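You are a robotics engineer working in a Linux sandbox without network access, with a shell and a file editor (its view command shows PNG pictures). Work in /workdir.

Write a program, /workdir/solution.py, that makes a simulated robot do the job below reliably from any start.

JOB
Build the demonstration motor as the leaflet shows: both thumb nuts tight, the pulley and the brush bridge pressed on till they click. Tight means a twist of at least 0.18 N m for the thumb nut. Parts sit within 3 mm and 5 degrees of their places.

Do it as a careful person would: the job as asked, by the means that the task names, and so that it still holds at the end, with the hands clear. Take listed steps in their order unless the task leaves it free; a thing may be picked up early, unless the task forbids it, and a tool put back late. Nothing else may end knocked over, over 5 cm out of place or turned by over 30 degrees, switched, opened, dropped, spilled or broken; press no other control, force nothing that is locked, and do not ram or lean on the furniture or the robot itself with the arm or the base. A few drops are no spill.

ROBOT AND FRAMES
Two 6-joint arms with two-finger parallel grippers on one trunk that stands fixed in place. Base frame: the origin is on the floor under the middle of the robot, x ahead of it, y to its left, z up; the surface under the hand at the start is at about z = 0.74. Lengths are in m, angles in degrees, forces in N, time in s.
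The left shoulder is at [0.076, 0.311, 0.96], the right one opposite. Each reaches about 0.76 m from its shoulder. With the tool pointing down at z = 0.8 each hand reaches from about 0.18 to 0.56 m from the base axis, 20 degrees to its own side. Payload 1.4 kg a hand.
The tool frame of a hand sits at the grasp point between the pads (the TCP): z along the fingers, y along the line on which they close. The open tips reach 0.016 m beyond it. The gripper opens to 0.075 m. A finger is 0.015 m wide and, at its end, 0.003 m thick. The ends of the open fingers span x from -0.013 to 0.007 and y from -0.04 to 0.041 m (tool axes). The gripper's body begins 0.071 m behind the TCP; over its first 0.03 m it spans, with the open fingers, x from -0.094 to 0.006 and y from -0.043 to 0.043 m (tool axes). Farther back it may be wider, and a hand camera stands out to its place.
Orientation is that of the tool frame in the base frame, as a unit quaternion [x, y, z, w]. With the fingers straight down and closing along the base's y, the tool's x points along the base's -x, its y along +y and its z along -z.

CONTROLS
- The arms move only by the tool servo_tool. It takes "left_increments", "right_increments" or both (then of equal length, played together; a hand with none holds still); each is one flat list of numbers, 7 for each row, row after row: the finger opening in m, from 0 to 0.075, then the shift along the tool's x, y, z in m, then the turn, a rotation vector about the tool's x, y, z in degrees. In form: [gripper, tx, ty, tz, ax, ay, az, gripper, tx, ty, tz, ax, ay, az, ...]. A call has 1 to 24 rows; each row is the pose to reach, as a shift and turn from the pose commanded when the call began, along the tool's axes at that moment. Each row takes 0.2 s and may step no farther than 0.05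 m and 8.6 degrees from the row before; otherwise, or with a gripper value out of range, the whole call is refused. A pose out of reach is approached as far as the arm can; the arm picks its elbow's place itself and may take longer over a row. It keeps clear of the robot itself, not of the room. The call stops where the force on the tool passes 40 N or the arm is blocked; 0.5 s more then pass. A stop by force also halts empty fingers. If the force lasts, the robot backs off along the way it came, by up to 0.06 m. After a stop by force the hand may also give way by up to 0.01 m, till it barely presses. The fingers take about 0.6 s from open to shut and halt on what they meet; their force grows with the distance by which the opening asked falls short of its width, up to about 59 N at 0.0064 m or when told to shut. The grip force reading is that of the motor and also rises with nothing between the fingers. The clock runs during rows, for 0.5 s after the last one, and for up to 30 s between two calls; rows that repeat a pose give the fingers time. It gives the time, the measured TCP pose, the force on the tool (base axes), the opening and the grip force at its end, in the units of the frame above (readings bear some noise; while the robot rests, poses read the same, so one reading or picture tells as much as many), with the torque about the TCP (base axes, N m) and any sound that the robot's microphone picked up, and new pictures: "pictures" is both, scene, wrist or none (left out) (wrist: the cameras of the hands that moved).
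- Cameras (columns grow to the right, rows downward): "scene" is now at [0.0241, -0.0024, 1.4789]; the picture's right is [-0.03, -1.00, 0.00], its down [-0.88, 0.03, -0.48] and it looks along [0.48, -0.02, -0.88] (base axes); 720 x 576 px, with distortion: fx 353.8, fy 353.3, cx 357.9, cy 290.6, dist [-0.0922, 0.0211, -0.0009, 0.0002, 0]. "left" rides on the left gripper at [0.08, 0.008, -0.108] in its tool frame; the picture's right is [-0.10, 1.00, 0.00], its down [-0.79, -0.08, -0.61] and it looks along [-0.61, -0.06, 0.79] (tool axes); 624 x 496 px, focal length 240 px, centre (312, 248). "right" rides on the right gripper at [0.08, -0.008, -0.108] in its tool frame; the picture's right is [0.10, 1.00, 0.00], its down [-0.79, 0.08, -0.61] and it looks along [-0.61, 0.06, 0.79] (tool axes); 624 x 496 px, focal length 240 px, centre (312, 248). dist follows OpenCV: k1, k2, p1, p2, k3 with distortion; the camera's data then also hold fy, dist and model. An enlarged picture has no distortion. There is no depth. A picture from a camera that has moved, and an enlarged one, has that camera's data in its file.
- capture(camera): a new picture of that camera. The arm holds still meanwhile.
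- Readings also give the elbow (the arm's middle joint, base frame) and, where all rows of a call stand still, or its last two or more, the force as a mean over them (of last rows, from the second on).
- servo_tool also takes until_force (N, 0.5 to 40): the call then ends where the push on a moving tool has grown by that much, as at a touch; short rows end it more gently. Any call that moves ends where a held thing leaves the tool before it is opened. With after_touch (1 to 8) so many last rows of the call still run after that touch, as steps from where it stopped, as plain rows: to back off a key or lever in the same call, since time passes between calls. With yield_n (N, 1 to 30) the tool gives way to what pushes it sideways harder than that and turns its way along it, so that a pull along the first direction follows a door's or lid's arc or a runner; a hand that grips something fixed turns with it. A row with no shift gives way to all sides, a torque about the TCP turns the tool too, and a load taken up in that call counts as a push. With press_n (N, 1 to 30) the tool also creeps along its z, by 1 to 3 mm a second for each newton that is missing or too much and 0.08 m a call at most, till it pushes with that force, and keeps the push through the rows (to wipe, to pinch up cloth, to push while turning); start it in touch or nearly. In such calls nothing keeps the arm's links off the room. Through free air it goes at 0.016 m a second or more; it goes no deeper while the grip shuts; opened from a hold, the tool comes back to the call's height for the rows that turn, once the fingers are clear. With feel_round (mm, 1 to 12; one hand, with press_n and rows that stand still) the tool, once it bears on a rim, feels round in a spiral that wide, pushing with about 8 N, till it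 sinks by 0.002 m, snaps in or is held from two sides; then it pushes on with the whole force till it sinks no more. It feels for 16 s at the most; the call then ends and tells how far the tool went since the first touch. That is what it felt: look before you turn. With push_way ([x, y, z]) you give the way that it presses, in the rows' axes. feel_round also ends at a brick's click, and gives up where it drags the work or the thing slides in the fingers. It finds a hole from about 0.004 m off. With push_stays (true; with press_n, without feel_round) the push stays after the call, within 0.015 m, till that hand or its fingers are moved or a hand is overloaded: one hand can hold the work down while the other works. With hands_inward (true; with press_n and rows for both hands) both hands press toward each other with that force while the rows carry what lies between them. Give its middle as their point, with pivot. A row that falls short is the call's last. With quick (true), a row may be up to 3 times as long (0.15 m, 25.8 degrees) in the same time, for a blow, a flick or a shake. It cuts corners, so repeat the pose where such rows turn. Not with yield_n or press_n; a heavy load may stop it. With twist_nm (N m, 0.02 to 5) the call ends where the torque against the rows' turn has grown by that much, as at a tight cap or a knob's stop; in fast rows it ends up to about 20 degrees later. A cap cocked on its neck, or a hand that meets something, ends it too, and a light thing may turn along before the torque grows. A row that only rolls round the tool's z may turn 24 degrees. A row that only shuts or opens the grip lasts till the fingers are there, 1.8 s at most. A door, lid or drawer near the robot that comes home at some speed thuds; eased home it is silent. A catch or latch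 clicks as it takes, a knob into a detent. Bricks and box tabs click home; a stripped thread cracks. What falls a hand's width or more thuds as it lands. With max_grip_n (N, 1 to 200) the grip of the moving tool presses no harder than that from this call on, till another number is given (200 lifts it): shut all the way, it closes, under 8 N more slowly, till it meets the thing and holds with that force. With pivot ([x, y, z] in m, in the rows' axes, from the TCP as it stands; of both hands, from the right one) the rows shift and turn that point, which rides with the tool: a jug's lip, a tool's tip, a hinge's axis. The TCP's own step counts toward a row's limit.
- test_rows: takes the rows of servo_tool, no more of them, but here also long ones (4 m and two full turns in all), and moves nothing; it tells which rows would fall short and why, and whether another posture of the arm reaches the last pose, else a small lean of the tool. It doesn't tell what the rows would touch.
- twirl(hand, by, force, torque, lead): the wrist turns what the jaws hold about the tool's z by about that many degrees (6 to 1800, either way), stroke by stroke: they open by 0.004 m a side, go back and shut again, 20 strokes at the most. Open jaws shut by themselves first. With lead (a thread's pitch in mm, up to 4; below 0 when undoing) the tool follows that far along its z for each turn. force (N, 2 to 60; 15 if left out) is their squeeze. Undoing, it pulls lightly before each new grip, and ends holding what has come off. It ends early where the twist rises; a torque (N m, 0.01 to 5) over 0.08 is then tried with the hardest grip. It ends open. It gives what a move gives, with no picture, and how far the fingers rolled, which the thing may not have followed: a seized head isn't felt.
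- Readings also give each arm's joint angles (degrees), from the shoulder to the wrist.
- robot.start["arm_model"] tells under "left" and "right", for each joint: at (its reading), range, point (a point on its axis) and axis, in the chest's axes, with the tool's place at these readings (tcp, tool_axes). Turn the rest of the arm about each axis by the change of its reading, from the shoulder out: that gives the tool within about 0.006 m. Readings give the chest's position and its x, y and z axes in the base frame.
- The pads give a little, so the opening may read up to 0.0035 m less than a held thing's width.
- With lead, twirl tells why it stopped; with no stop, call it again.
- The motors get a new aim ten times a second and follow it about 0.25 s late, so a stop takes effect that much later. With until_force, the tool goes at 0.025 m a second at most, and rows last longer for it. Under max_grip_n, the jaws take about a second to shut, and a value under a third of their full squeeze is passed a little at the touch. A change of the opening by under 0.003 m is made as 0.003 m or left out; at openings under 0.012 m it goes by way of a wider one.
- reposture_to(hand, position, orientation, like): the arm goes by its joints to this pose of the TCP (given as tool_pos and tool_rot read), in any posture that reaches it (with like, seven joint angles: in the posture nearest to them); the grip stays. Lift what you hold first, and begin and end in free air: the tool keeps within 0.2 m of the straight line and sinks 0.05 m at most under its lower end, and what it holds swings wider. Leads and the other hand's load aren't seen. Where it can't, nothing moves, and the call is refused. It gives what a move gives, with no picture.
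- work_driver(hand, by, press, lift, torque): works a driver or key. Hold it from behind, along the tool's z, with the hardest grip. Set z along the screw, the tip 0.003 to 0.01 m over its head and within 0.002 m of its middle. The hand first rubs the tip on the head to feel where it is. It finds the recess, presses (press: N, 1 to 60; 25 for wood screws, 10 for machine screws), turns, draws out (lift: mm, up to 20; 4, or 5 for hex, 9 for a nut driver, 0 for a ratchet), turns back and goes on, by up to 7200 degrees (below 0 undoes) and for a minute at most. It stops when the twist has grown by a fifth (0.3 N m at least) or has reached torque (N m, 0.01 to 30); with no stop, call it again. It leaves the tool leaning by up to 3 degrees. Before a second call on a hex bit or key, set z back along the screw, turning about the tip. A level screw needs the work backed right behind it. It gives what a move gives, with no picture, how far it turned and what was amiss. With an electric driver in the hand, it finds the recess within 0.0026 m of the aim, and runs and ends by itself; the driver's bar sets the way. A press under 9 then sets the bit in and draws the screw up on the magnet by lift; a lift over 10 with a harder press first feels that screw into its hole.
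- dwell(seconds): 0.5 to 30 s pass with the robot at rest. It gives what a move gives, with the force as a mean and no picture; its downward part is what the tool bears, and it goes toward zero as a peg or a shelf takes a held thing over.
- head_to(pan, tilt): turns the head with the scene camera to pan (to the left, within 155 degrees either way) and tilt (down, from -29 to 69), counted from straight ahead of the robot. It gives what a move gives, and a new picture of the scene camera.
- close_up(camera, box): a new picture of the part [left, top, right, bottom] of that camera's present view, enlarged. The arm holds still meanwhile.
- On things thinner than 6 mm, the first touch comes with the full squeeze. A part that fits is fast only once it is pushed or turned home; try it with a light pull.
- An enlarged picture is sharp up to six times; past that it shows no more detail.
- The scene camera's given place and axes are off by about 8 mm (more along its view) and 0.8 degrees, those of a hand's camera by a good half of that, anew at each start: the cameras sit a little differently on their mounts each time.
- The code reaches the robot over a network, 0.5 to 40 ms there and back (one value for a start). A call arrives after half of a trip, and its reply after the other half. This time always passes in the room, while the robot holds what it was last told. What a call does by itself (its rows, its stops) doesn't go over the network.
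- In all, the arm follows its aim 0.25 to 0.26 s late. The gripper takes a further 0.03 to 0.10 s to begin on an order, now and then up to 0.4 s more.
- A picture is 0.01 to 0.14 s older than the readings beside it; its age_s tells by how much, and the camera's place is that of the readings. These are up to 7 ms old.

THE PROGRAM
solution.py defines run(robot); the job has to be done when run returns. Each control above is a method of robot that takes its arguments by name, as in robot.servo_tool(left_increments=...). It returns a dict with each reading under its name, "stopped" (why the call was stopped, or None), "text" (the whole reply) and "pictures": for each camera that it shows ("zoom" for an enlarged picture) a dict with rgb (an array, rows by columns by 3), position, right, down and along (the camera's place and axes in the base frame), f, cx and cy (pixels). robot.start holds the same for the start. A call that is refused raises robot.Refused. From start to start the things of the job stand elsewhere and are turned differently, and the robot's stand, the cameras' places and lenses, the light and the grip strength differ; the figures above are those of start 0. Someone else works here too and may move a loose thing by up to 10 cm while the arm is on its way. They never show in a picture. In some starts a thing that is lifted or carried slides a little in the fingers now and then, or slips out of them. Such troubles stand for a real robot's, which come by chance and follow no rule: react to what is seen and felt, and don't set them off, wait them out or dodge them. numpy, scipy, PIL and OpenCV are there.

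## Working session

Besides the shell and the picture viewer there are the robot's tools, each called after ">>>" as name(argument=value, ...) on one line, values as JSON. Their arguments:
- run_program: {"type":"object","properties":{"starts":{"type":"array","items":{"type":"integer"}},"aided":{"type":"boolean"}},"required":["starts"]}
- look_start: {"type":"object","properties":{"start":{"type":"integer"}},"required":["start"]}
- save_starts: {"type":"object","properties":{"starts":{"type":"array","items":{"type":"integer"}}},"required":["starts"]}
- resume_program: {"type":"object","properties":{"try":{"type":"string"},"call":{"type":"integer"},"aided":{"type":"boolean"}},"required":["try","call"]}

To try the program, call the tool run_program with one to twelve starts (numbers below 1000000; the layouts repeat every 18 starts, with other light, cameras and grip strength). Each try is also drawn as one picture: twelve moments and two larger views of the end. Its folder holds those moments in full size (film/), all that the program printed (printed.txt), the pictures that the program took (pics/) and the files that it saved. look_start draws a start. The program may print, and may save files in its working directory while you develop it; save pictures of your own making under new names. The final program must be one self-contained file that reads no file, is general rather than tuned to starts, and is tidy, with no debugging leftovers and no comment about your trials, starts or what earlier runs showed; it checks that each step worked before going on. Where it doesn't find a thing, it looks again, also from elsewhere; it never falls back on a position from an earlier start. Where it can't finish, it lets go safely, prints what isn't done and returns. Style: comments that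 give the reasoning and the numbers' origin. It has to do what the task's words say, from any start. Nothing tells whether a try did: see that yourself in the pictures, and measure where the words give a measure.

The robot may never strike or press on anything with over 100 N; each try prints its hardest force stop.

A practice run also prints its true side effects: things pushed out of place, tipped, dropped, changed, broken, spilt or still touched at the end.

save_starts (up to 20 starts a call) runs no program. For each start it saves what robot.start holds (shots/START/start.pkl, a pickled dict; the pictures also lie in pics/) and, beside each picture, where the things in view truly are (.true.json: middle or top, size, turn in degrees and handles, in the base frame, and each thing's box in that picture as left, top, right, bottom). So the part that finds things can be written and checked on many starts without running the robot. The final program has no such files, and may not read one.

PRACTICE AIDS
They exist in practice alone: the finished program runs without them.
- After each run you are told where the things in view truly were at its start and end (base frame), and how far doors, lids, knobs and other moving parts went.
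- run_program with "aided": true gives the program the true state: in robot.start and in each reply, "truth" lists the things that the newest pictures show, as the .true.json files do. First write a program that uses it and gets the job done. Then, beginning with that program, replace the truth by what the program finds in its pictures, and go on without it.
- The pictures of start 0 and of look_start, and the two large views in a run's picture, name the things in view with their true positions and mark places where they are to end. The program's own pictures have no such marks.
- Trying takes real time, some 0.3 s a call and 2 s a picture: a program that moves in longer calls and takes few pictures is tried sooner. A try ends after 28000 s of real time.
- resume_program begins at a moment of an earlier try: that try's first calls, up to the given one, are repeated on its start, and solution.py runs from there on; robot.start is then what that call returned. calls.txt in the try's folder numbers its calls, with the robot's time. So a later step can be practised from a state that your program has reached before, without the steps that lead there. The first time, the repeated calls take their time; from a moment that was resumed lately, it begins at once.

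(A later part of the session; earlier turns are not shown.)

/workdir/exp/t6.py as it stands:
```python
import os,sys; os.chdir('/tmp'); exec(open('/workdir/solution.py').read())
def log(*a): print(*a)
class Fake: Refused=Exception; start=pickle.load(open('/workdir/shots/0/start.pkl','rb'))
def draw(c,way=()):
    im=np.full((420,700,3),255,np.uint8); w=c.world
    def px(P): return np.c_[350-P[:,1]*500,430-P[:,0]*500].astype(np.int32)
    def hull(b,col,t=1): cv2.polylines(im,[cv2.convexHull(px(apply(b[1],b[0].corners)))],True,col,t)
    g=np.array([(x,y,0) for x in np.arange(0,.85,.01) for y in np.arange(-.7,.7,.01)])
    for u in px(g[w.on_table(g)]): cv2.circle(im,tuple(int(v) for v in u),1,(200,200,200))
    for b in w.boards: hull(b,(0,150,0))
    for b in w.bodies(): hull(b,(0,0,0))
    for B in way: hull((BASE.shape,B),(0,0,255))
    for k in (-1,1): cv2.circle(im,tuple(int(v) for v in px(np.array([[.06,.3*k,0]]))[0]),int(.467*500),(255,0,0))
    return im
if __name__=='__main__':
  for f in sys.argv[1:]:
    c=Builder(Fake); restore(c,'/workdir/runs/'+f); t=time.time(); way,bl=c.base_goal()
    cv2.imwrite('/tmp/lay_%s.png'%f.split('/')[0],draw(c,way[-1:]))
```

```bash
cd /workdir; cat src/k_insert.py
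```

```text
# ---------------------------------------------------------------- putting a part in its seat

class Insertion:
    """Brings the part in a hand along its line into its seat. Each look measures the part and the
    base with the same camera, so the arm's own errors drop out, all but a millimetre or two."""

    # What to do each time that the part sticks: wiggle it, look again, or set it on anew so many mm aside.
    REMEDIES = ('wiggle', 'look', 'wiggle', (1.3, 0), (-1.3, 0), (0, 1.3), (0, -1.3), 'wiggle', (2.4, 0), (-2.4, 0), (0, 2.4), (0, -2.4))

    def __init__(self, cell, arm, seat, place):
        self.cell, self.arm, self.seat, self.place = cell, arm, seat, place     # place: the seat, turned as suits the grip
        self.aside = np.zeros(3)
        self.aim(cell.world.base.T)

    def aim(self, base):
        self.base, self.G, self.out = base, base @ self.place @ inv(self.arm.grasp), base[:3, :3] @ self.seat.out
        self.nose = apply(inv(self.G) @ base, self.seat.T[:3, 3])       # what enters first, in the tool's frame

    def look(self):
        self.cell.inspect(self.arm)
        self.aim(self.cell.base_seen(self.arm, apply(self.cell.world.base.T, self.seat.T[:3, 3])))

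    def left(self):
        return (apply(self.arm.T, self.nose) - apply(self.G, self.nose)) @ self.out

    def beside(self):
        return self.arm.steer(self.G, self.nose, self.out)[0]

    def at(self, left):
        return shifted(self.G, left * self.out + self.aside)

    def state(self):
        return np.r_[(apply(self.arm.T, self.nose) - apply(self.G, self.nose)) @ self.cell.world.base.T[:3, :3] / MM, np.degrees(rotvec(self.arm.T @ inv(self.G))) @ self.cell.world.base.T[:3, :3]].round(1)

    def line_up(self):
        """From clear of everything to 3 mm before the first touch."""
        arm, entry, self.aside = self.arm, self.seat.entry, np.zeros(3)
        self.look()
        if not (arm.reaches(self.G, -2) and arm.reaches(self.at(self.left()), -2)):
            raise Trouble('the %s lies badly in the fingers' % self.seat.kind.name)
        arm.move(self.at(self.left() - 0.004), learn=True)
        if self.left() > entry + 0.04:                  # magnets and bridge pass close by the armature
            self.trim(0.001)
        arm.approach(self.G, self.out, *np.arange(self.left() - 0.008, entry + 0.02, -0.016), entry + 0.014, entry + 0.009)
        self.look()
        arm.approach(self.G, self.out, entry + 0.005)
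        self.trim(0.0007)
        log('lined', self.state())

    def trim(self, within):
        for _ in range(3):
            beside, change = self.arm.steer(self.at(0), self.nose, self.out)
            if beside < within and np.abs(change).max() < 0.6:
                break
            self.arm.follow([self.arm.q + 0.8 * change])

    def feed(self, depth, tries=len(REMEDIES), near=0.0):
        """Goes on till no more than depth (m) is left, pushing with about 4 N at most; within near
        (m) of its seat it tries only three remedies. Returns whether it got there."""
        arm, stuck = self.arm, 0
        for _ in range(45):
            before = self.left()
            if before < depth or stuck > (3 if before < near else tries) or self.beside() > 0.007:
                break
            if stuck:
                remedy = self.REMEDIES[stuck - 1]
                if remedy == 'wiggle' and self.seat.kind is PULLEY and before > self.seat.entry - 0.003:
                    remedy = 0, 0                       # no weight holds it to the shaft's end, so it would only stray
                before += self.free(remedy, before)
                stuck = 0 if before - self.left() > 0.0012 else stuck + 1
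            else:
                remedy, step = '', min(0.012 if before < self.seat.entry - 0.014 else 0.005, before + 0.003)
                arm.move(self.at(before - step), 0.03, bear=1.0 - 0.5 * (before < near))
                stuck = int(before - self.left() < 0.45 * step)
                if not stuck and self.left() > self.seat.entry + 0.001:
                    self.trim(0.0008)
            log('  feed', remedy, stuck, self.state(), arm.force)
        return self.left() < max(depth, near)

    def free(self, remedy, left):
        """Tries to free a part that sticks. Returns by how much a new look has changed what is left."""
        arm, change = self.arm, 0.0
        if remedy == 'wiggle':
            arm.wiggle(arm.steer(self.at(0), self.nose, self.out, 0.001)[1], self.nose, self.out, 1.3, 0.15, 2.5)
            return change
        if remedy == 'look':
            self.look()
            change, remedy = self.left() - left, (0, 0)
        # A picture tells least along the camera's line of sight, so that way is tried first.
        first = unit(np.cross(self.G[:3, 1], self.out))
        self.aside = (remedy[0] * first + remedy[1] * np.cross(self.out, first)) * MM
        arm.move(self.at(left + change + 0.0035), 0.03)
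        if self.left() > self.seat.entry + 0.0005:
            self.trim(0.0008)
        arm.move(self.at(left + change - 0.004), 0.015)
        return change

    def back_off(self):
        for pull in (0, 0, 2, 4, 6):
            if self.left() < self.seat.clear - 0.006:
                self.arm.move(self.at(self.seat.clear), 0.04, push=pull * self.out)
        self.arm.follow([self.arm.q])

    def lower(self):
        """Seats a part that only has to rest in its place. The last millimetres it finds by its weight."""
        if self.seat.kind is ARMATURE:                  # 1 mm off along its axis, a collar hangs in the slot's mouth
            seated = self.feed(0.0002) or self.left() < 0.002
        else:
            seated = self.feed(0.0012, near=0.0045)
        if not seated:
            return False
        self.arm.move(self.at(min(self.left(), 0.001) - 0.003), bear=0)
        log('  home', self.state(), self.arm.force)
        return True

    def press(self, most):
        """Pushes harder and harder, up to most (N), till the part clicks home, which takes about 15 N.
        A level push of 14 N would slide the base, so from 12 N on the hand also bears down."""
        arm = self.arm
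        for force in range(4, most + 1, 2):
            before = self.left()
            push = -force * self.out - max(0, 1.2 * (force - 12)) * (1 - self.out[2]) * UP
            stopped = arm.send(arm.commands([arm.joints_for(self.at(before - d)) for d in (0.001, 0.002, 0.002)], push, 1)[0])
            log('  press', force, self.state(), arm.force, arm.clicked)
            if stopped and not arm.load:
                raise Trouble('the %s slipped out of the fingers' % self.seat.name)
            if arm.clicked or stopped or force > 8 and before - self.left() > 0.004:
                break
        arm.follow([arm.q] * 3)


class Wrench:
    """Turns a thumb nut about its stud, stroke by stroke, with the fingers straight down."""

    WIDE = 0.048                                        # 11 mm a side clear of the nut

    def __init__(self, arm, seat, base, tool=NUT_TOOL):
        self.arm, self.seat, self.base, self.tool = arm, seat, base, tool
        # The longest run of yaws in reach, clockwise from above, in which the wrist rolls one way.
        yaws, fine = np.arange(0, -720, -15), np.tile(in_stroke(arm, base @ seat.T, tool), 2)
        runs = [list(yaws[i:i + n]) for n in range(15, 0, -1) for i in range(24) if fine[i:i + n].all()]
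        self.yaws = max(runs, key=lambda run: (len(run), min(arm.spare(self.at(yaw)) for yaw in run)), default=[])

    def at(self, yaw):
        return self.base @ self.seat.T @ rot('z', yaw) @ self.tool

    def yaw(self):
        """The hand's yaw, counted as those of the stroke are."""
        middle = np.mean(self.yaws)
        return middle - wrap(yaw_of(self.at(middle) @ inv(self.arm.T)))

    def turn(self, yaws, push=0.0, **how):
        """Turns through these yaws while it pushes down (N). Returns whether the twist stopped it."""
        arm = self.arm
        commands, _ = arm.commands([arm.joints_for(self.at(yaw)) for yaw in yaws], -push * UP, 0)
        stopped = arm.send(commands + commands[-1:], quick=True, **how)
        log('  turn', round(self.yaw() - yaws[-1], 1), six(inv(self.at(self.yaw())) @ arm.T), arm.force, arm.torque, 'w %.1f' % (arm.width / MM), stopped)
        if stopped and 'torque grew' not in stopped:
            raise Trouble('the %s arm was stopped: %s' % (arm.hand, stopped))
        return bool(stopped)

    def go_back(self):
        self.arm.grip(self.WIDE)
        if self.arm.unsure:
            self.arm.restate()
        self.turn([yaw for yaw in self.yaws[::-1] if yaw > self.yaw() + 5] or self.yaws[:1])

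    def take_hold(self, force):
        if abs(self.arm.grip(0.0, force) - 0.025) > 0.003:
            raise Trouble('the fingers don\'t close on the %s' % self.seat.name)

    def holds(self, ahead):
        """Whether the thread holds the nut when the hand aims so far (m) upward: 0.5 N for each mm."""
        arm, start = self.arm, self.arm.T
        arm.move(shifted(start, ahead * UP), 0.03)
        log('  pull', round((arm.T - start)[2, 3] / MM, 1), arm.force)
        return (arm.T - start)[2, 3] < ahead / 2

    def undo(self):
        """Turns the nut back in the hardest grip till it comes off, and ends holding it."""
        for _ in range(2 + int(2700 / np.ptp(self.yaws))):
            self.turn(self.yaws[1:])
            self.take_hold(200)
            self.turn(self.yaws[-2::-1])
            if not self.holds(0.011):
                return
            self.arm.grip(self.WIDE)
        raise Trouble('the %s doesn\'t come undone' % self.seat.name)

    def run_down(self):
        """Spins the nut down in a light grip, which slips before it can do harm."""
        for stroke in range(2 + int(2700 / np.ptp(self.yaws))):
            self.take_hold(12)
            stopped = self.turn(self.yaws[1:], 2.0 * (stroke < 2), twist_nm=0.08)
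            self.go_back()
            if stopped:
                return

    def draw_tight(self, torque):
        """Turns on in the hardest grip till three readings of the twist average this torque (N m).
        Each step is so short that even a nut that stood fast would get only 0.12 N m more."""
        arm, twists = self.arm, [0, 0, 0]
        self.take_hold(200)
        aim = self.yaw()
        while len(twists) < 45 and aim > self.yaws[-1] and (len(twists) < 15 or max(twists[-6:]) > 0.08):
            aim -= math.degrees(np.clip(torque + 0.12 - max(arm.torque[2], np.mean(twists[-2:])), 0, 0.4) / STIFF[5])
            arm.follow([arm.joints_for(self.at(aim))])
            twists.append(arm.torque[2])
            log('  tight', torque, round(self.yaw() - aim, 2), round(self.yaw() - self.yaws[0], 1), six(inv(self.at(self.yaw())) @ arm.T)[:3], arm.force, arm.torque, 'w %.1f' % (arm.width / MM))
            if np.mean(twists[-3:]) > torque and min(twists[-3:]) > torque - 0.05:
                return True
        return False
```

```bash
cd /workdir; cat src/g_cell.py src/h_grasp.py
```

```text
# ---------------------------------------------------------------- looking and getting about

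def fit_fingers(arm, views, guess):
    """The hand's pose in its camera's frame. The camera may sit a centimetre off on its mount, which is
    more than a finger's width, so the fit starts from other guesses too until one is good."""
    best, prior = Fit(guess), (inv(MOUNT[arm.hand]), (0.004, 0.004, 0.004, 0.6, 0.6, 0.6))
    for shift in sorted(itertools.product((0, -0.006, 0.006), repeat=3), key=np.linalg.norm):
        if best.support < 0.82:
            start = shifted(prior[0], shift) if any(shift) else guess
            best = max(best, fit(arm.shape(camera=False), start, views, reach=0.005, prior=prior), key=lambda f: f.support)
    return best


class Cell:
    """The robot at its table: what it knows of the things there, and how its arms get round them."""

    def __init__(self, robot):
        self.robot, self.world = robot, World()
        self.arms = [Arm(robot, hand) for hand in SIDE]
        self.scene, self.levelled, self.white = None, np.eye(4), None
        self.trying, self.shunned = None, []            # the grip in use, and those that brought trouble

    # ---- free space

    def room(self, arm, T, opening=None, but=(), load=True, far=0.03):
        """The least gap (m) that the hand and its load would keep at this pose."""
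        mine = [(arm.shape(opening), T)] + ([(arm.load.kind.shape, T @ arm.grasp)] if arm.load and load else [])
        return min(self.world.room(body, but, far) for body in mine)

    def route(self, arm, goal):
        """A way by the joints that keeps 15 mm off everything, or as much as its ends do; if there
        is none, one that keeps a third of that."""
        def room(q):
            return self.room(arm, arm.pose_at(q), far=0.016)

        def raised(q, height):
            return arm.joints_for(shifted(arm.pose_at(q), height * way_out(arm.pose_at(q))))

        def clear(q, share):
            T = arm.pose_at(q)
            wanted = min(0.015, *(r + 0.1 * gap(T, E)[0] for E, r in ends))
            return arm.leeway(T, q) > least and room(q) >= min(wanted, share * wanted)
        ends = [(arm.pose_at(q), min(0.015, room(q) - 0.001)) for q in (arm.q, goal)]
        least = min(0, *(arm.leeway(arm.pose_at(q), q) for q in (arm.q, goal))) - 0.5
        rng, up = np.random.default_rng(0), np.array([0, -1, 0, 0.6, 0, 0])
        routes = [[]] + [[arm.q + a * up, goal + b * up] for a, b in ((0, 8), (8, 0), (8, 8), (16, 16), (28, 28))]
        routes += [[raised(arm.q, h), raised(arm.q, h) + a * up, raised(goal, h) + a * up, raised(goal, h)] for h in (0.02, 0.05) for a in (0, 12)]
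        routes += [[q + rng.uniform(0, 30) * up + rng.normal(0, 10, 6) for q in (arm.q, goal)] for _ in range(40)]
        for share, via in itertools.product((1, 0.33), [via for via in routes if np.isfinite(via).all()]):
            stops = [arm.q, *np.clip(np.reshape(via, (-1, 6)), Q_LOW + 1, Q_HIGH - 1), goal]
            path = [q for a, b in zip(stops, stops[1:]) for q in arm.swing(a, b)]
            if all(clear(q, share) and clear((p + q) / 2, share) for p, q in zip([arm.q] + path, path)):
                return path
        raise Trouble('no free way for the %s arm' % arm.hand)

    def travel(self, arm, goal):
        """Goes to a pose or to joint angles, round whatever is in the way."""
        q = arm.joints_for(goal) if goal.ndim == 2 else goal
        if slack(q) < -3:
            raise Trouble('out of the %s arm\'s reach' % arm.hand)
        if arm.unsure:
            arm.restate()
        if np.abs(q - arm.q).max() > 1.5:
            arm.bias = BIAS
            arm.follow(self.route(arm, q))
            arm.restate()

    def park(self, *arms):
        """Draws the arms up and a little outward, where they hide nothing from the scene camera."""
        for arm in arms or self.arms:
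            self.travel(arm, np.array([30.0 * SIDE[arm.hand], -15, 95, 82, 90, 0]))

    # ---- the scene camera

    def zoom(self, P, half):
        """The scene camera's picture, enlarged to half (m) round a point."""
        X = apply(inv(self.levelled @ camera_of(self.scene)), P)
        x, f = X[:2] / X[2], self.scene['f']
        u, w = (self.scene['cx'], self.scene['cy']) + f * x * (1 + self.scene['dist'][0] * x @ x), f * half / X[2]
        box = np.clip([*(u - w), *(u + w)], 0, self.scene['rgb'].shape[1::-1] * 2).astype(int).tolist()
        picture = self.robot.close_up(camera='scene', box=box)['pictures']['zoom']
        return View(picture, self.levelled @ camera_of(picture), self.white)

    def overview(self):
        return top_view([self.zoom((0.41, y, PLATE), 0.33) for y in (0.22, -0.3)])

    def first_look(self):
        """Finds the base and levels the scene camera by it, then finds all that stays in place."""
        world = self.world
        self.park()
        self.scene = self.robot.head_to(pan=0, tilt=60)['pictures']['scene']
        top = self.overview()
        top.white = self.white = rough_white(top)
        world.find_table(top)
        world.find_leaflet(top)
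        found = world.find(world.base, top)
        if found.support < 0.45:
            raise Trouble('the base is not to be seen')
        view = self.zoom(found.T[:3, 3], 0.15)
        T = fit(BASE.shape, found.T, [view], reach=0.008).T
        self.levelled, self.white = levelling(T, view.eye) @ self.levelled, plate_white(view, T)
        world.base.T = levelling(T, view.eye) @ T
        top = self.overview()
        world.find_table(top)
        world.find_leaflet(top)
        world.find_boards(top)
        for arm in self.arms:
            arm.walls = world.walls
        for part in world.parts:
            self.spot(part, top)

    def spot(self, part, top):
        """Searches the top view for a part, and fits it in an enlarged picture."""
        world, part.T = self.world, None
        found = world.find(part, top)
        if found.T is not None:
            middle = apply(found.T, part.kind.middle)
            view = self.zoom(middle, 0.11)
            found = world.refine(part, found.T, view)
            if found.support < 0.87 or not lies_flat(part.kind, found.T):
                found = max(found, world.near(part, view, middle, 0.012), key=lambda f: f.support)
            if found.support > FAIR_FIT:
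                world.put(part, found.T)
        return found.support

    def locate_base(self, top=None):
        """Fits the base afresh in the scene camera's picture, and searches for it if it has gone."""
        world, found = self.world, Fit(None)
        for wide in (False, True):
            if wide:
                mounted = [p for p in world.parts if p.on_base is not None]
                for part in mounted:
                    part.T = None
                before, world.base.T = world.base.T, None
                guess = world.find(world.base, top or self.overview()).T
                world.move_base(before if guess is None else guess)
            view = self.zoom(world.base.T[:3, 3], 0.17)
            for reach in (0.005, 0.015):
                T = world.base.T
                found = max(found, fit(BASE.shape, T, [view], world.bodies([world.base]), reach, (T, (0.02, 0.02, 0.0005, 0.2, 0.2, 10))),
                            key=lambda f: f.support)
            log('base', '%.2f' % found.support, six(inv(world.base.T) @ found.T))
            if found.support > 0.7 or wide and found.support > 0.5:
                return world.move_base(found.T)
        raise Trouble('the base is not to be seen')

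    def look_again(self):
        """Checks that the base and the loose parts are where they were, and searches for the rest."""
        world = self.world
        self.park()
        top = self.overview()
        self.locate_base(top)
        loose = [part for part in world.parts if part.on_base is None and not part.held]
        for part in loose:
            if part.T is not None:
                found = world.refine(part, part.T, top)
                if found.support < 0.55 or apart(part.kind, found.T, part.T) > 0.005:
                    log('gone', part.kind.name, '%.2f' % found.support)
                    part.T = None
        for part in loose:
            if part.T is None:
                log('spot', part.kind.name, '%.2f' % self.spot(part, top))

    # ---- the hand cameras

    def viewpoint(self, arm, P, distance, yaw, tilt, roll=0.0):
        """The tool pose from which the hand's camera sees a point a little above its fingers."""
        T = rot('z', yaw) @ DOWN @ rot('y', tilt) @ rot('x', roll)
        camera = T @ arm.mount
        return shifted(T, P - distance * unit(camera[:3, 2] - 0.33 * camera[:3, 1]) - camera[:3, 3])

    def calibrate(self, arm, count=5):
        """Looks at the base from several postures, as unlike as may be, to learn the arm's errors."""
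        base, rng = self.world.base.T, np.random.default_rng(0)
        postures = []
        for _ in range(600):
            T = self.viewpoint(arm, base[:3, 3], rng.uniform(0.22, 0.3), -SIDE[arm.hand] * 35 + rng.uniform(-130, 130),
                               rng.uniform(-30, 40), rng.uniform(-30, 30))
            if arm.reaches(T, 6) and len(postures) < 50 and self.room(arm, T, far=0.05) > 0.045:
                postures.append(arm.joints_for(T))
        chosen = [min(postures, key=lambda q: abs(q[4] - 90) + abs(q[5]))]
        while len(chosen) < count:
            chosen.append(max(postures, key=lambda q: min(np.linalg.norm((q - c) * (1, 1, 1, 1, 1.5, 0.6)) for c in chosen)))
        sightings, finger_views, fingers = [], [], Fit(inv(MOUNT[arm.hand]))
        for q in chosen[:1] + sorted(chosen[1:], key=lambda q: q[5]):
            self.travel(arm, q)
            view = arm.look(base[:3, 3], 0.15)
            others = self.world.bodies([self.world.base]) + [(arm.shape(camera=False), arm.T)]
            best = Fit(None)
            # The wrist may be off by 6 degrees either way, so the fit starts from a ring of guesses.
            for a in np.vstack([(0, 0), circle(3.3, 6), circle(6.5, 12)]):
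                guess = view.T @ small_pose(np.r_[0, 0, 0, a, 0]) @ inv(view.T) @ base
                best = max(best, fit(BASE.shape, guess, [view], others, 0.012), key=lambda f: f.support)
                if best.support > GOOD_FIT:
                    break
            if best.support > 0.7:
                sightings.append((arm.q, inv(view.T) @ best.T, base))
                arm.white = plate_white(view, best.T)
            if len(finger_views) < 3 or fingers.support < GOOD_FIT:
                finger_views.append(View(arm.look(apply(arm.T, (0, 0, -0.005)), 0.05).picture, np.eye(4)))
                fingers = fit_fingers(arm, finger_views[-3:], fingers.T)
            miss = arm.calibrate(sightings, fingers.T if fingers.support > FAIR_FIT else None)
            log('cal', arm.hand, q.round(), '%.2f %.2f' % (best.support, fingers.support), arm.errors.round(1), np.abs(miss).max().round(1))
        if len(sightings) < 3:
            raise Trouble('the %s hand\'s camera doesn\'t find the base' % arm.hand)

    def sweep(self, part):
        """Looks for a part that the scene camera doesn't show with the hand cameras, from beyond."""
        world = self.world
        for arm in self.arms if part.kind in (POST, BAR, NUT) else self.arms[::-1]:
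            self.park(*(other for other in self.arms if other is not arm))
            for x, y in ((0.48, 0.3), (0.48, 0.05), (0.3, 0.05), (0.3, 0.3), (0.4, 0.45), (0.6, 0.25), (0.6, 0.05)):
                P = np.array([x, y * SIDE[arm.hand], TABLE])
                poses = [self.viewpoint(arm, P, 0.27, yaw, tilt) for tilt in (15, 0, -15, -30) for yaw in range(-120, 121, 30)]
                poses = [T for T in poses if arm.reaches(T, 5) and self.room(arm, T) > 0.025]
                if poses:
                    self.travel(arm, max(poses, key=lambda T: -(T @ arm.mount)[2, 2]))
                    view, world.extra = arm.look(P, 0.19, arm.white), [(arm.shape(camera=False), arm.T)]
                    found, world.extra = world.find(part, view), []
                    note('sweep', view, [(part.kind.shape, found.T)], part.kind.name, '%.2f' % found.support)
                    if found.support > 0.68:
                        return world.put(part, found.T)
        raise Trouble('the %s is nowhere to be seen' % part.kind.name)


# ---------------------------------------------------------------- choosing grips

class Hold:
    """A way to grip a part: the tool's pose in the part's frame, the width between the pads, and
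    a cost for how insecure it is."""

    def __init__(self, G, width, cost, lean):
        self.G, self.width, self.cost, self.lean = G, width, cost, lean


def make_holds(*faces, leans=range(-165, 181, 15)):
    """faces: (closing axis, width, heights of the pads' middle, cost), in mm. The fingers come from
    every side in steps of 15 degrees, and may stop a little short to keep their tips off the table."""
    return [Hold(pose((0, 0, z * MM)) @ rot('z', 90 * (axis == 'x')) @ DOWN @ rot('y', lean) @ pose(-PADS - (0, 0, short * MM)),
                 width * MM, cost + 0.02 * short ** 2, lean)
            for axis, width, heights, cost in faces for z in heights for lean in leans for short in (0, 2, 4, 6)]


MAGNET_HOLDS = make_holds(('x', 50, (52, 35), 0), ('y', 20, (52, 35), 0))
HOLDS = {POST: make_holds(('y', 52, (38, 27), 0), ('x', 18, (38, 27), 0.2)),
         # To turn a flat part by a quarter, the hand leans about 45 degrees at both ends and just clears the table.
         NUT: make_holds(('y', 25.6, (11,), 0), leans=(*range(-165, 181, 15), -40, 40)) + make_holds(('y', 25.6, (6,), 0.3), leans=(-140, 140, 180)),
         BAR: make_holds(('y', 52, (8,), 0.2), ('x', 18, (8,), 0)) + make_holds(('y', 52, (9,), 0.3), leans=(-49, -41, 41, 49)),
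         PULLEY: make_holds(('y', 34, (7.5,), 0)) + make_holds(('y', 34, (9.5,), 0.1), leans=(-48, -45, -38, 38)),
         ARMATURE: make_holds(('y', 44.4, (12,), 0)),
         RED: MAGNET_HOLDS, BLUE: MAGNET_HOLDS,
         BRIDGE: make_holds(('y', 52, (72, 62), 0), ('y', 52, (40,), 0.2), ('x', 16, (73,), 0.5))}


def turns(kind):
    """The turns after which a part does its job as before. None may go in upside down: even the
    pulley, whose faces look alike, catches only with the one that it lay on toward the collar."""
    return np.array([rot('z', a) for a in range(0, 360, 15 if kind.round else 180)])


def aligned(kind, T, like):
    """Of the poses that look like T, the nearest to another."""
    T = min((T @ S for S in twins(kind)), key=lambda S: gap(S, like)[1] if not kind.round else -S[:3, 2] @ like[:3, 2])
    return pose(T[:3, 3], level(like[:3, 2], T[:3, 2]) @ like[:3, :3]) if kind.round else T


def squared(kind, T):
    """A round part's pose, turned about its axis till its y is level."""
    across = np.cross(UP, T[:3, 2])
    if not kind.round or np.linalg.norm(across) < 0.05:
        return T
    return pose(T[:3, 3], np.array([np.cross(unit(across), T[:3, 2]), unit(across), T[:3, 2]]).T)


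def way_out(G):
    """Upward, as nearly as the open fingers can leave a thing."""
    return unit(UP - G[2, 1] * G[:3, 1])


def awkward(spare):
    """The cost of working with only so many degrees to spare."""
    return 2 * (1 - np.minimum(spare, 20) / 20) ** 2


NUT_TOOL = pose((0, 0, 0.021)) @ DOWN       # fingertips 5 mm over the bar: on a nut's head, high or low


def in_stroke(arm, T, tool=NUT_TOOL):
    """Which yaws, clockwise by steps of 15 degrees, a hand can take on a nut at this pose or at many."""
    poses = T[..., None, :, :] @ np.array([rot('z', yaw) @ tool for yaw in range(0, -360, -15)])
    return np.minimum(arm.spare(poses), arm.spare(shifted(poses, 0.03 * UP))) > 4


def stroke_cost(arm, T):
    """The cost of turning a nut there: far out, the wrist's stroke shrinks from 210 degrees to 45."""
    run = longest = 0
    for fine in np.tile(in_stroke(arm, T), 2).T:
        run = (run + 1) * fine
        longest = np.maximum(longest, np.minimum(run, 15))
    return np.where(longest >= 4, 3.5 * ((15 - longest) / 11) ** 2, 8)


class Grip:
    """A hold at a place: the tool's pose there, how wide the fingers may open, and a cost."""

    def __init__(self, hold, T, opening, cost):
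        self.hold, self.T, self.opening, self.cost = hold, T, opening, cost


class Site:
    """Tells at what cost an arm can take or let go of a part at one pose, for each of its holds.
    The cost grows as the hand leans (by the weight upright), as its joints near their limits and
    as it comes close to other things. way: the shift that it must be able to make with the part."""

    def __init__(self, cell, arm, part, T, way=0.05 * UP, upright=1.5, holds=None):
        self.cell, self.arm, self.part, self.T, self.way = cell, arm, part, squared(part.kind, T), way
        self.holds = holds or HOLDS[part.kind]
        P = self.poses = (self.T @ turns(part.kind))[None] @ np.array([hold.G for hold in self.holds])[:, None]
        ground = cell.world.ground(apply(self.T, [part.kind.middle]), plate=False)[0]
        floor = min(ground, apply(self.T, part.kind.shape.corners)[:, 2].min()) + 0.0012
        fine = (P[..., 2, 2] < -0.25) & (np.abs(P[..., 2, 1]) < 0.75)
        fine[fine] = (P[fine][:, 2, :3] @ make_hand(15).corners.T).min(1) + P[fine][:, 2, 3] > floor
        P, self.bounds = P[fine], np.full(fine.shape, np.inf)
        spare = np.minimum(arm.spare(P), arm.spare(shifted(P, way)))
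        cost = awkward(spare) + upright * (1 + P[:, 2, 2] + 2 * P[:, 2, 1] ** 2)
        self.bounds[fine] = np.where(spare > 3, cost, np.inf)
        self.costs, self.grips = self.bounds.min(1), {}         # as if nothing were in the way, till checked

    def grip(self, h):
        """The best grip with hold number h, or None."""
        if h not in self.grips:
            best = None
            for i in np.argsort(self.bounds[h]):
                if self.bounds[h, i] < (best.cost - 0.05 if best else np.inf):
                    found = self.rate(self.holds[h], self.poses[h, i], self.bounds[h, i])
                    best = found if found and (best is None or found.cost < best.cost) else best
            self.grips[h], self.costs[h] = best, best.cost if best else np.inf
        return self.grips[h]

    def cheapest(self):
        """The first grip that the surroundings allow, trying the handiest holds first; or None."""
        return next(filter(None, (self.grip(h) for h in np.argsort(self.costs) if np.isfinite(self.costs[h]))), None)

    def rate(self, hold, G, cost=0.0):
        best = None
        cost += 1.2 * sum(d < 0.03 and a < 25 for d, a in (gap(G, T) for T in self.cell.shunned))
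        for play in (0.016, 0.008):
            opening = min(OPEN, hold.width + play)
            hand = self.arm.shape(opening)
            room = clearance((hand, G), (self.part.kind.shape, self.T), 0.004) + 0.005
            for shift in [out * way_out(G) for out in (0, 0.015, 0.03, 0.05)] + [self.way]:
                if room > 0.002:
                    room = min(room, self.cell.world.room((hand, shifted(G, shift)), [self.part], 0.008, 0.007))
            rated = cost + 3 * (1 - min(room, 0.008) / 0.008) ** 2 + 40 * (0.016 - play)
            if room > 0.002 and (best is None or rated < best.cost):
                best = Grip(hold, G, opening, rated)
            if room >= 0.007 or room < -0.003:
                break
        return best


def cheapest_chain(sites, ends, limit):
    """The cheapest chain of moves for a part from the first pose to one that may be the last.
    sites[a][i] is arm a's Site at pose i, and ends[i] the cost of ending there. A move costs 1
    and its two grips. Grips are checked against the surroundings only once a chain counts on them.
    Returns the cost and the moves, each (site, grip, site, grip), or None beyond the limit."""
    insecure = np.array([hold.cost for hold in sites[0][0].holds], np.float32)
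    costs = np.array([[site.costs for site in row] for row in sites], np.float32)
    moves = np.stack([(costs + costs[:, i:i + 1] + insecure).min(2) for i in range(len(ends))], 1) + 1
    for _ in range(1500):
        step, ahead = moves.min(0) + np.diag(np.full(len(ends), np.inf)), [np.array(ends, float)]
        for _ in range(4):
            ahead.append(np.minimum(ahead[0], (step + ahead[-1]).min(1)))
        total = ahead.pop()[0]
        if total >= limit:
            return None
        chain, i, checked = [], 0, True
        while not chain or ahead and (step[i] + ahead[-1]).min() < ends[i]:
            j = (step[i] + ahead.pop()).argmin()
            a = moves[:, i, j].argmin()
            h = (costs[a, i] + costs[a, j] + insecure).argmin()
            for k in (i, j):
                if h not in sites[a][k].grips or costs[a, k, h] != np.float32(sites[a][k].costs[h]):
                    sites[a][k].grip(h)
                    checked &= sites[a][k].costs[h] < costs[a, k, h] + 0.15
                    costs[a, k, h] = sites[a][k].costs[h]
                    moves[a, k] = moves[a, :, k] = (costs[a] + costs[a, k] + insecure).min(1) + 1
            chain.append((sites[a][i], sites[a][i].grips[h], sites[a][j], sites[a][j].grips[h]))
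            i = j
            if not checked:
                break
        if checked:
            return total, chain
```

```bash
cd /workdir; cat src/a_kin.py src/j_base.py
```

```text
import functools
import itertools
import math

import cv2
import numpy as np
from scipy.optimize import least_squares
from scipy.spatial import ConvexHull
from scipy.spatial.transform import Rotation

MM = 0.001
UP = np.array([0.0, 0.0, 1.0])


# ---------------------------------------------------------------- poses

def pose(p=(0, 0, 0), R=None):
    T = np.eye(4)
    T[:3, 3] = p
    if R is not None:
        T[:3, :3] = R
    return T


def rot(axis, deg):
    c, s = math.cos(math.radians(deg)), math.sin(math.radians(deg))
    i, j = {'x': (1, 2), 'y': (2, 0), 'z': (0, 1)}[axis]
    T = np.eye(4)
    T[i, i], T[i, j], T[j, i], T[j, j] = c, -s, s, c
    return T


def inv(T):
    return pose(-T[:3, :3].T @ T[:3, 3], T[:3, :3].T)


def apply(T, P):
    return np.asarray(P) @ T[:3, :3].T + T[:3, 3]


def rotvec(R):
    return Rotation.from_matrix(R[:3, :3]).as_rotvec()


def turn(v):
    return cv2.Rodrigues(np.asarray(v, float))[0]


def unit(v):
    return np.asarray(v, float) / np.linalg.norm(v)


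def wrap(deg, period=360.0):
    return (deg + period / 2) % period - period / 2


def gap(A, B):
    """Distance (m) and angle (degrees) between two poses."""
    c = (np.sum(A[:3, :3] * B[:3, :3]) - 1) / 2
    return float(np.linalg.norm(A[:3, 3] - B[:3, 3])), math.degrees(math.acos(min(1.0, max(-1.0, c))))


def blend(A, B, t):
    return pose(A[:3, 3] + t * (B[:3, 3] - A[:3, 3]), A[:3, :3] @ turn(t * rotvec(A[:3, :3].T @ B[:3, :3])))


def shifted(T, d):
    T = T.copy()
    T[..., :3, 3] += d
    return T


def level(v, to=UP):
    """The smallest rotation that turns the direction v up (or to another direction)."""
    axis = np.cross(v, to)
    angle = math.atan2(np.linalg.norm(axis), np.dot(v, to))
    if np.linalg.norm(axis) < 1e-9:
        axis = np.cross(v, (0.6, 0.8, 0.0))
    return turn(unit(axis) * angle)


def yaw_of(T):
    return math.degrees(math.atan2(T[1, 0], T[0, 0]))


DOWN = rot('y', 180)        # fingers straight down, closing along the base's y


# ---------------------------------------------------------------- kinematics
# Link lengths are those of robot.start["arm_model"] at a square posture. Joint angles are
# kept in the right arm's signs; the left arm reads joints 1, 5 and 6 the other way round.

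SHOULDER_Z, SHOULDER_R, UPPER_ARM, WRIST = 0.96, 0.02, 0.264, 0.074
FOREARM, FOREARM_BEND = math.hypot(0.245, 0.06), math.degrees(math.atan2(0.06, 0.245))
TCP_FROM_WRIST = np.array([0.044, 0.0, 0.1663])
Q_LOW = np.array([-148.0, -88, 2, -88, 2, -118])
Q_HIGH = np.array([148.0, 118, 175, 88, 178, 118])
SIDE = {'left': 1, 'right': -1}


def joints_read(hand, reading):
    q = np.delete(np.array(reading[hand + '_joint angles'], float), 2)
    return q if hand == 'right' else np.array([-q[0], q[1], q[2], q[3], 180 - q[4], -q[5]])


def links(hand, q):
    """Frames at the shoulder, the elbow, the wrist's pitch joint, its middle and the TCP."""
    shoulder = pose((0.06, 0.3 * SIDE[hand], SHOULDER_Z)) @ rot('z', q[0]) @ pose((SHOULDER_R, 0, 0)) @ rot('y', q[1])
    elbow = shoulder @ pose((0, 0, UPPER_ARM)) @ rot('y', q[2] - 90)
    pitch = elbow @ pose((0.245, 0, 0.06)) @ rot('y', q[3] - 90)
    wrist = pitch @ pose((0, 0, -WRIST)) @ rot('x', 90 - q[4])
    return shoulder, elbow, pitch, wrist, wrist @ rot('z', -q[5]) @ DOWN @ pose(TCP_FROM_WRIST)


def fk(hand, q):
    return links(hand, q)[-1]


def ik(hand, T):
    """Elbow-up joint angles for one TCP pose or many; not numbers where the arm is too short."""
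    x, z = np.moveaxis(T[..., :3, 0], -1, 0), np.moveaxis(T[..., :3, 2], -1, 0)
    w = np.moveaxis(T[..., :3, 3] - T[..., :3, :3] @ TCP_FROM_WRIST - (0.06, 0.3 * SIDE[hand], SHOULDER_Z), -1, 0)
    q1 = np.arctan2(w[1], w[0])
    c1, s1 = np.cos(q1), np.sin(q1)
    pitch = np.arctan2(-z[2], z[0] * c1 + z[1] * s1)
    r = np.hypot(w[0], w[1]) - SHOULDER_R - WRIST * np.cos(pitch)
    h = w[2] + WRIST * np.sin(pitch)
    c = (r * r + h * h - UPPER_ARM ** 2 - FOREARM ** 2) / (2 * UPPER_ARM * FOREARM)
    bend = np.arccos(np.where(np.abs(c) <= 1, c, np.nan))
    q2 = np.degrees(np.arctan2(r, h) - np.arctan2(FOREARM * np.sin(bend), UPPER_ARM + FOREARM * c))
    q3 = np.degrees(bend) + FOREARM_BEND
    q4 = wrap(np.degrees(pitch) + 90 - q2 - q3)
    q5 = np.degrees(np.arccos(np.clip(z[1] * c1 - z[0] * s1, -1, 1)))
    x0 = -np.array([np.sin(pitch) * c1, np.sin(pitch) * s1, np.cos(pitch)])     # the tool's x with no roll
    q6 = np.degrees(np.arctan2(-(x0 * np.moveaxis(T[..., :3, 1], -1, 0)).sum(0), (x0 * x).sum(0)))
    return np.stack([np.degrees(q1), q2, q3, q4, q5, q6], -1)


def slack(q):
    """Degrees left to the nearest joint limit; a nearly straight elbow counts as one."""
    return np.nan_to_num(np.minimum(np.minimum(q - Q_LOW, Q_HIGH - q).min(-1), q[..., 2] - FOREARM_BEND - 12), nan=-90.0)


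# The hand's corners (camera, its line of sight, body, fingertips) and the wrist, in the tool's frame,
# and the radius that each stands for; the last radius is that of the forearm's end.
CORNERS = np.array([(x, k * y, z) for k in (-1, 1) for x, y, z in ((114, 30, -112), (98, 30, -91), (80, 30, -145), (45, 10, -50), (-94, 60, -60),
                                                                  (-40, 60, -60), (9, 60, -60), (0, 35, 16))] + [(-44, 0, -166)]) * MM
RADII = np.r_[np.zeros(16), 0.06, 0.06]
# The front corner of the robot's platform, as its cameras see it, and the 16 mm more that the robot keeps off itself.
STAND = np.array([0.155, 0.435, 0.855]) + 0.016


def berth(hand, T, q, walls):
    """How far (m) the hand and the forearm stay from the platform, the arms' feet and the walls."""
    q1, upper, fore = np.radians([q[..., 0], q[..., 1], q[..., 1] + q[..., 2] - FOREARM_BEND])
    r = SHOULDER_R + UPPER_ARM * np.sin(upper) + FOREARM * np.sin(fore)
    end = np.stack([0.06 + r * np.cos(q1), 0.3 * SIDE[hand] + r * np.sin(q1), SHOULDER_Z + UPPER_ARM * np.cos(upper) + FOREARM * np.cos(fore)], -1)
    P = np.concatenate([CORNERS @ np.swapaxes(T[..., :3, :3], -1, -2) + T[..., None, :3, 3], end[..., None, :]], -2)
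    x, y, z = P[..., 0], np.abs(P[..., 1]), P[..., 2]
    gaps = [np.max([x - STAND[0], y - STAND[1], z - STAND[2]], 0), np.maximum(np.hypot(x - 0.06, y - 0.3) - 0.06, z - 1.02)]
    gaps += [-(P[..., :2] @ wall[:2] + wall[2]) for wall in walls]
    return np.nan_to_num((np.min(gaps, 0) - RADII).min(-1))


# ---------------------------------------------------------------- bringing the base within reach

def working_poses():
    """For each step but the nuts, the hand on whose side its part lies, and tool poses (in the base's
    frame) of which it needs one."""
    def tool(x, y, z, yaws, tilts=(-15, 0, 15), rolls=(0,)):
        return [pose(np.array([x, y, z]) * MM) @ rot('x', roll) @ rot('z', yaw) @ DOWN @ rot('y', tilt)
                for yaw in yaws for tilt in tilts for roll in rolls]
    steps = [('left', tool(x, 0, 135, (0, 180))) for _, x in ENDS]
    steps += [('right', tool(POCKET_X, y, 135, (90, 270))) for y in (-POCKET_Y, POCKET_Y)]
    steps += [('right', tool(POCKET_X, 0, 110, (0, 180))), ('right', tool(PIN_X, 0, 165, (0, 180)))]
    steps += [('right', tool(130, 0, 58, (0,), (0, 15), (-30, 0, 30)) + tool(135, 0, 55, (180,), (-40, -52), (-30, 0, 30)))]
    return [(hand, np.array(poses)) for hand, poses in steps]


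class Mover(Handler):
    """The base often stands beyond where a hand can work on it from above, so it is drawn nearer."""

    def effort(self, B):
        """How awkward the job is for each of these poses of the base, in the costs of a Site.
        Passing a part to the other hand costs 1.5, and a step that no hand can do costs 8."""
        def cost(arm, poses):
            spare = arm.spare(B[:, None] @ poses).max(1)
            return np.where(spare > 3, awkward(spare), 8)
        steps = [[cost(arm, poses) + 1.5 * (arm.hand != hand) for arm in self.arms] for hand, poses in working_poses()]
        steps += [[stroke_cost(arm, B @ seat.T) + 1.5 * (arm.hand != 'left') for arm in self.arms] for seat in SEATS if seat.kind is NUT]
        return np.min(steps, axis=1).sum(0)

    def base_goal(self):
        """The handiest pose to which the base can slide straight, and the parts that lie in that way."""
        world, now = self.world, self.world.base.T
        goals = np.array([now] + [pose((x, y, PLATE)) @ rot('z', yaw_of(now) + a) for x in np.arange(0.28, 0.47, 0.015)
                                  for y in np.arange(-0.15, 0.151, 0.015) for a in range(-30, 31, 10)])
        ends = np.array([shifted(B, 0.006 * unit(now[:3, 3] - B[:3, 3] + (1e-6, 0, 0))) for B in goals])     # a slide ends that short
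        merit = -np.maximum(self.effort(goals), self.effort(ends)) - [0.7 + 6 * d + 0.02 * a for d, a in (gap(now, B) for B in goals)]
        merit[0] = -self.effort(now[None])[0]
        rim = np.array([(x, y, -15) for x in np.linspace(-125, 125, 26) for y in (-65, 65)]
                       + [(x, y, -15) for x in (-125, 125) for y in np.linspace(-65, 65, 14)]) * MM
        fixed = world.boards + [b for b in (world.leaflet,) if b]
        loose = [part for part in world.parts if part.T is not None and part.on_base is None]

        def margin(B):
            P = apply(B, rim)
            return min([0.01] + [-depth_in(shape, apply(inv(T), P)).max() for shape, T in fixed])

        def in_the_way(part, way):
            P = np.vstack([apply(inv(B) @ part.T, part.kind.shape.corners) for B in way])
            return (np.abs(P[:, :2]) - BASE.high[:2]).max(1).min() < 0.012
        best, least = (merit[0], [now], [part for part in loose if in_the_way(part, [now])]), min(0.008, margin(now) - 0.001)
        for i in np.argsort(-merit):
            if merit[i] <= best[0]:
                break
            way = [blend(now, goals[i], t) for t in np.linspace(0, 1, 9)]
            if world.on_table(apply(goals[i], rim), -0.01).all() and all(margin(B) >= least for B in way[::-1]):
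                blockers = [part for part in loose if in_the_way(part, way)]
                best = max(best, (merit[i] - 0.6 * len(set(blockers) - set(best[2])), way, blockers), key=lambda b: b[0])
        log('GOAL', six(now).round(), six(best[1][-1]).round(), 'effort %.1f -> %.1f' % (-merit[0], self.effort(best[1][-1][None])[0]), [p.kind.name for p in best[2]])
        return best[1:]

    def base_grip(self, goal):
        """A hand and its pose in the base's frame, with a fingertip down in each pocket."""
        now, options = self.world.base.T, []
        for arm, yaw, tilt in itertools.product(self.arms, (0, 180), range(-35, 31, 5)):
            G = pose((POCKET_X * MM, 0, 0.0035 + 0.006 * abs(math.sin(math.radians(tilt))))) @ rot('z', yaw) @ DOWN @ rot('y', tilt) @ pose((0, 0, -0.016))
            spare = min(arm.spare(shifted(now @ G, 0.07 * UP)), *(arm.spare(blend(now, goal, t) @ G) for t in (0, 0.5, 1)))
            if spare > 2:
                room = min(self.room(arm, shifted(B @ G, 0.012 * UP), 0.066, [self.world.base] * (B is goal), far=0.004) for B in (now, goal))
                options.append((min(spare, 20) - 0.4 * abs(tilt + 5) + 5000 * room, room, arm, G))
        options = [option for option in options if option[1] > 0.0005]
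        if not options:
            raise Trouble('no hand can grip the base')
        return max(options, key=lambda option: option[0])[2:]

    def drag(self, goal):
        """Slides the base by its pockets' walls. It takes about 9 N, or 5 N with half its weight
        lifted, which so soft an arm gives only by aiming far ahead."""
        world, start = self.world, self.world.base.T
        arm, G = self.base_grip(goal)
        self.park(*(other for other in self.arms if other is not arm))
        arm.grip(0.066)
        self.travel(arm, shifted(start @ G, 0.07 * UP))
        seen = self.base_seen(arm, start[:3, 3])
        arm.approach(seen @ G, UP, 0.035, 0.024, 0.015, 0.007, 0)
        if gap(arm.T, seen @ G)[0] > 0.005 or abs(arm.grip(0.0) - 0.0505) > 0.004:
            raise Trouble('the fingers missed the base\'s pockets')
        pads, across = apply(inv(start) @ arm.T, PADS), start[:3, 1] @ arm.T[:3, 1]
        G, force, span = inv(start) @ arm.T, 5.0, 0.09          # span: the lever of the friction under it

        def base():
            y = arm.T[:3, 1] * across
            turned = rot('z', math.degrees(math.atan2(-y[0], y[1])))
            return shifted(turned, (apply(arm.T, PADS) - apply(turned, pads)) * (1, 1, 0) + PLATE * UP)

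        def twist(A, B):
            return np.r_[(B - A)[:2, 3], span * math.radians(wrap(yaw_of(B) - yaw_of(A)))]
        whole = twist(start, goal)
        for _ in range(30):
            now = base()
            left = np.linalg.norm(twist(now, goal))
            log('drag', (twist(now, goal) / MM).round(), force, six(inv(now @ G) @ arm.T).round(1), arm.force)
            if left < 0.005:
                break
            aim = blend(start, goal, min(1.0, (twist(start, now) @ whole / np.linalg.norm(whole) + 0.025) / np.linalg.norm(whole)))
            step = twist(now, aim)
            way = unit(step)
            arm.move(aim @ G, 0.04, push=np.r_[force * way[:2], 6, 0, 0, force * span * way[2]])
            share = twist(now, base()) @ way / np.linalg.norm(step)
            force = round(min(11.0, max(1.0, force + np.clip(2 * (0.7 - share), -1.5, 1.0))), 1)
        arm.follow([arm.q] * 2)
        world.move_base(base())
        arm.grip(0.066)
        self.rise(arm, 0.07)
        self.park(arm)
        self.locate_base()

    def fetch_base(self):
        for _ in range(5):
            self.reserved, blockers = self.base_goal()
            if blockers:
                self.put_aside(blockers[0])
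            elif len(self.reserved) > 1:
                self.drag(self.reserved[-1])
            else:
                break
        self.reserved = []

    def base_seen(self, arm, P):
        """The base's pose as this arm's camera tells it, from a picture round a point."""
        world, view = self.world, arm.look(P, 0.12)
        others = world.bodies([world.base]) + [(arm.shape(camera=False), arm.T)]
        others += [(arm.load.kind.shape, arm.T @ arm.grasp)] if arm.load else []
        found = Fit(None, -1)
        for reach in (0.004, 0.008, 0.016):
            if found.support < 0.72:
                prior = world.base.T, (reach, reach, 0.002, 0.6, 0.6, 500 * reach)
                found = max(found, fit(BASE.shape, world.base.T, [view], others, reach, prior), key=lambda f: f.support)
        note('base', view, [(BASE.shape, found.T)] + others, '%.2f' % found.support, found.count, six(inv(world.base.T) @ found.T))
        if found.support < 0.55:
            raise Trouble('the base is not where it was')
        if gap(found.T, world.base.T)[0] > 0.003 or gap(found.T, world.base.T)[1] > 1.5:
            world.move_base(found.T)
        return found.T
```

```bash
cd /workdir; grep -n "PLAN blue" -A14 runs/030_start45/log.txt | cut -c1-220 | head -60; cat lg
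```

```text
305:PLAN blue magnet 6.0 [('r', -135, 50, np.float64(0.5), np.float64(0.4)), ('l', -60, 50, np.float64(0.2), np.float64(0.8)), ('r', 0, 50, np.float64(0.0), np.float64(0.7))]
306-n083_sight blue magnet 0.94 0.002 [ 6.3 -6.4 -0.9] [1.3 2.6 0.3]
307:REPLAN blue magnet 9.1 9.0 True
308:PLAN blue magnet 1.9 [('r', 0, 50, np.float64(0.3), np.float64(0.7))]
309-n084_sight blue magnet 0.90 0.002 [-6.   7.2  0.5] [-2.2 -2.7 -2.2]
310-pick right blue magnet lean 0 w 49.6/50.0 [ 0.7 -0.6  2.3  0.3  0.3  0. ] drop 2.7 [-1.37 -0.07 -0.1 ]
311-TROUBLE the way leaves the right arm's reach
312-TROUBLE the way leaves the right arm's reach
313-TROUBLE the way leaves the right arm's reach
314-TROUBLE the way leaves the right arm's reach
315-TROUBLE the way leaves the right arm's reach
316-TROUBLE the way leaves the right arm's reach
317-TROUBLE the way leaves the right arm's reach
318-GAVE UP the way leaves the right arm's reach
#!/bin/bash
# lg RUN [from-regex] [n]
sed 's/  */ /g; s/np.float64//g' runs/$1/log.txt | grep -v 'joints allow a turn about the tool.s z of: [^,]*, [^,]*$' | grep -v "'stops so far: [0-9]*'\]$" | sed 's/"[a-z]* joints allow[^"]*",* *//' | grep -v '^cal\|^drag\|^sync' | cut -c1-200 | awk -v p="${2:-.}" '$0~p{f=1} f' | head -${3:-100}
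```

```bash
cd /workdir; tail -20 runs/030_start45/printed.txt; tail -12 runs/030_start45/calls.txt | cut -c1-200; cat exp/r43.py; cat /tmp/d3.py; grep -n "CHECKPOINT" runs/030_start45/log.txt | tail -4
```

```text
Trying again: the way leaves the right arm's reach
Trying again: the way leaves the right arm's reach
Trying again: the way leaves the right arm's reach
Trying again: the way leaves the right arm's reach
Trying again: the way leaves the right arm's reach
Trying again: the way leaves the right arm's reach
Trying again: the way leaves the right arm's reach
Giving up: the way leaves the right arm's reach
While drawing the hands clear: the way leaves the right arm's reach
While drawing the hands clear: the way leaves the right arm's reach
While drawing the hands clear: the right hand doesn't come free
Not done: blue magnet, brush bridge
608 892.3 s servo_tool
609 893.6 s servo_tool
610 894.7 s servo_tool
611 896.1 s servo_tool
612 897.3 s servo_tool
613 898.4 s servo_tool
614 899.3 s servo_tool
615 900.2 s servo_tool
616 901.4 s servo_tool
617 902.3 s servo_tool
618 907.0 s servo_tool
619 907.7 s reposture_to
def run(robot):
    c=Builder(Counted(robot)); restore(c,'/workdir/runs/026_start43/cp_nut_5.pkl')
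    def go():
        w=c.world
        nut=next(p for p in w.parts if p.seat is SEATS[5]); nut.fastened=True
        c.arms[0].unsure=True; c.arms[0].command=c.arms[0].q.copy()
        nut.seat,nut.fastened,nut.on_base=None,False,shifted(SEATS[5].T,0.006*UP)
        c.persist(c.mount,SEATS[5]); log('MOUNTED')
        for k in (RED,NUT,BRIDGE):
            p=next(p for p in w.parts if p.kind is k and not p.seat); b=p.middle
            try: c.nudge(p)
            except Trouble as e: log('TROUBLE',e); c.let_go()
            log('NUDGED',k.name,p.T is not None and ((p.middle-b)*1000).round())
    guarded(go)
import sys,json; sys.argv=sys.argv[:1]; __name__='x'; exec(open('/workdir/exp/t6.py').read())
def show(plan): print(plan and ('%.1f'%plan[0],[(a.arm.hand[0],g.hold.lean,round(g.hold.width/MM),round(float(g.cost),1),round(float(h.cost),1)) for a,g,b,h in plan[1]]))
def load(f):
    c=Builder(Fake); S=restore(c,'/workdir/runs/'+f)
    for a,q in zip(c.arms,S['q']): a.q=q
    return c
if len(sys.argv)<2 and __file__=='/tmp/d3.py':
  c=load('026_start32/cp_8.pkl')
  part=c.world.parts[2]; plan=c.plan(part,SEATS[9]); here,take,_,leave=plan[1][0]; arm=here.arm
  T=shifted(take.T,0.05*way_out(take.T)); q=arm.joints_for(T); arm.width=take.opening; t=time.time(); print(len(c.route(arm,q)),time.time()-t)
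  c=load('026_start39/cp_5.pkl'); part=[p for p in c.world.parts if p.kind is NUT and not p.seat][0]; print(six(part.T))
  for R in (np.eye(4),rot('x',180)):
    part.T=pose((0.29,0.132,0.7535))@R@pose(-NUT.middle); show(c.plan(part,SEATS[6]))
  c=load('026_start33/cp_8.pkl'); part=c.world.parts[2]
  for R in (rot('x',90),rot('x',-90)):
    part.T=pose((0.592,0.042,0.750))@rot('z',117)@R@pose(-BLUE.middle); show(c.plan(part,SEATS[9])); show(c.plan(part))
    for a in c.arms:
      s=Site(c,a,part,part.T); print([(h.lean,round(float(x),1),s.grip(i) and round(s.grip(i).cost,1)) for i,(h,x) in enumerate(zip(s.holds,s.costs.copy())) if x<99])
255:CHECKPOINT 6 call 496 sim 750 wall 1329 cpu 30
275:CHECKPOINT press_pulley call 545 sim 814 wall 1453 cpu 35
287:CHECKPOINT 7 call 559 sim 827 wall 1492 cpu 35
304:CHECKPOINT 8 call 598 sim 869 wall 1565 cpu 36
```

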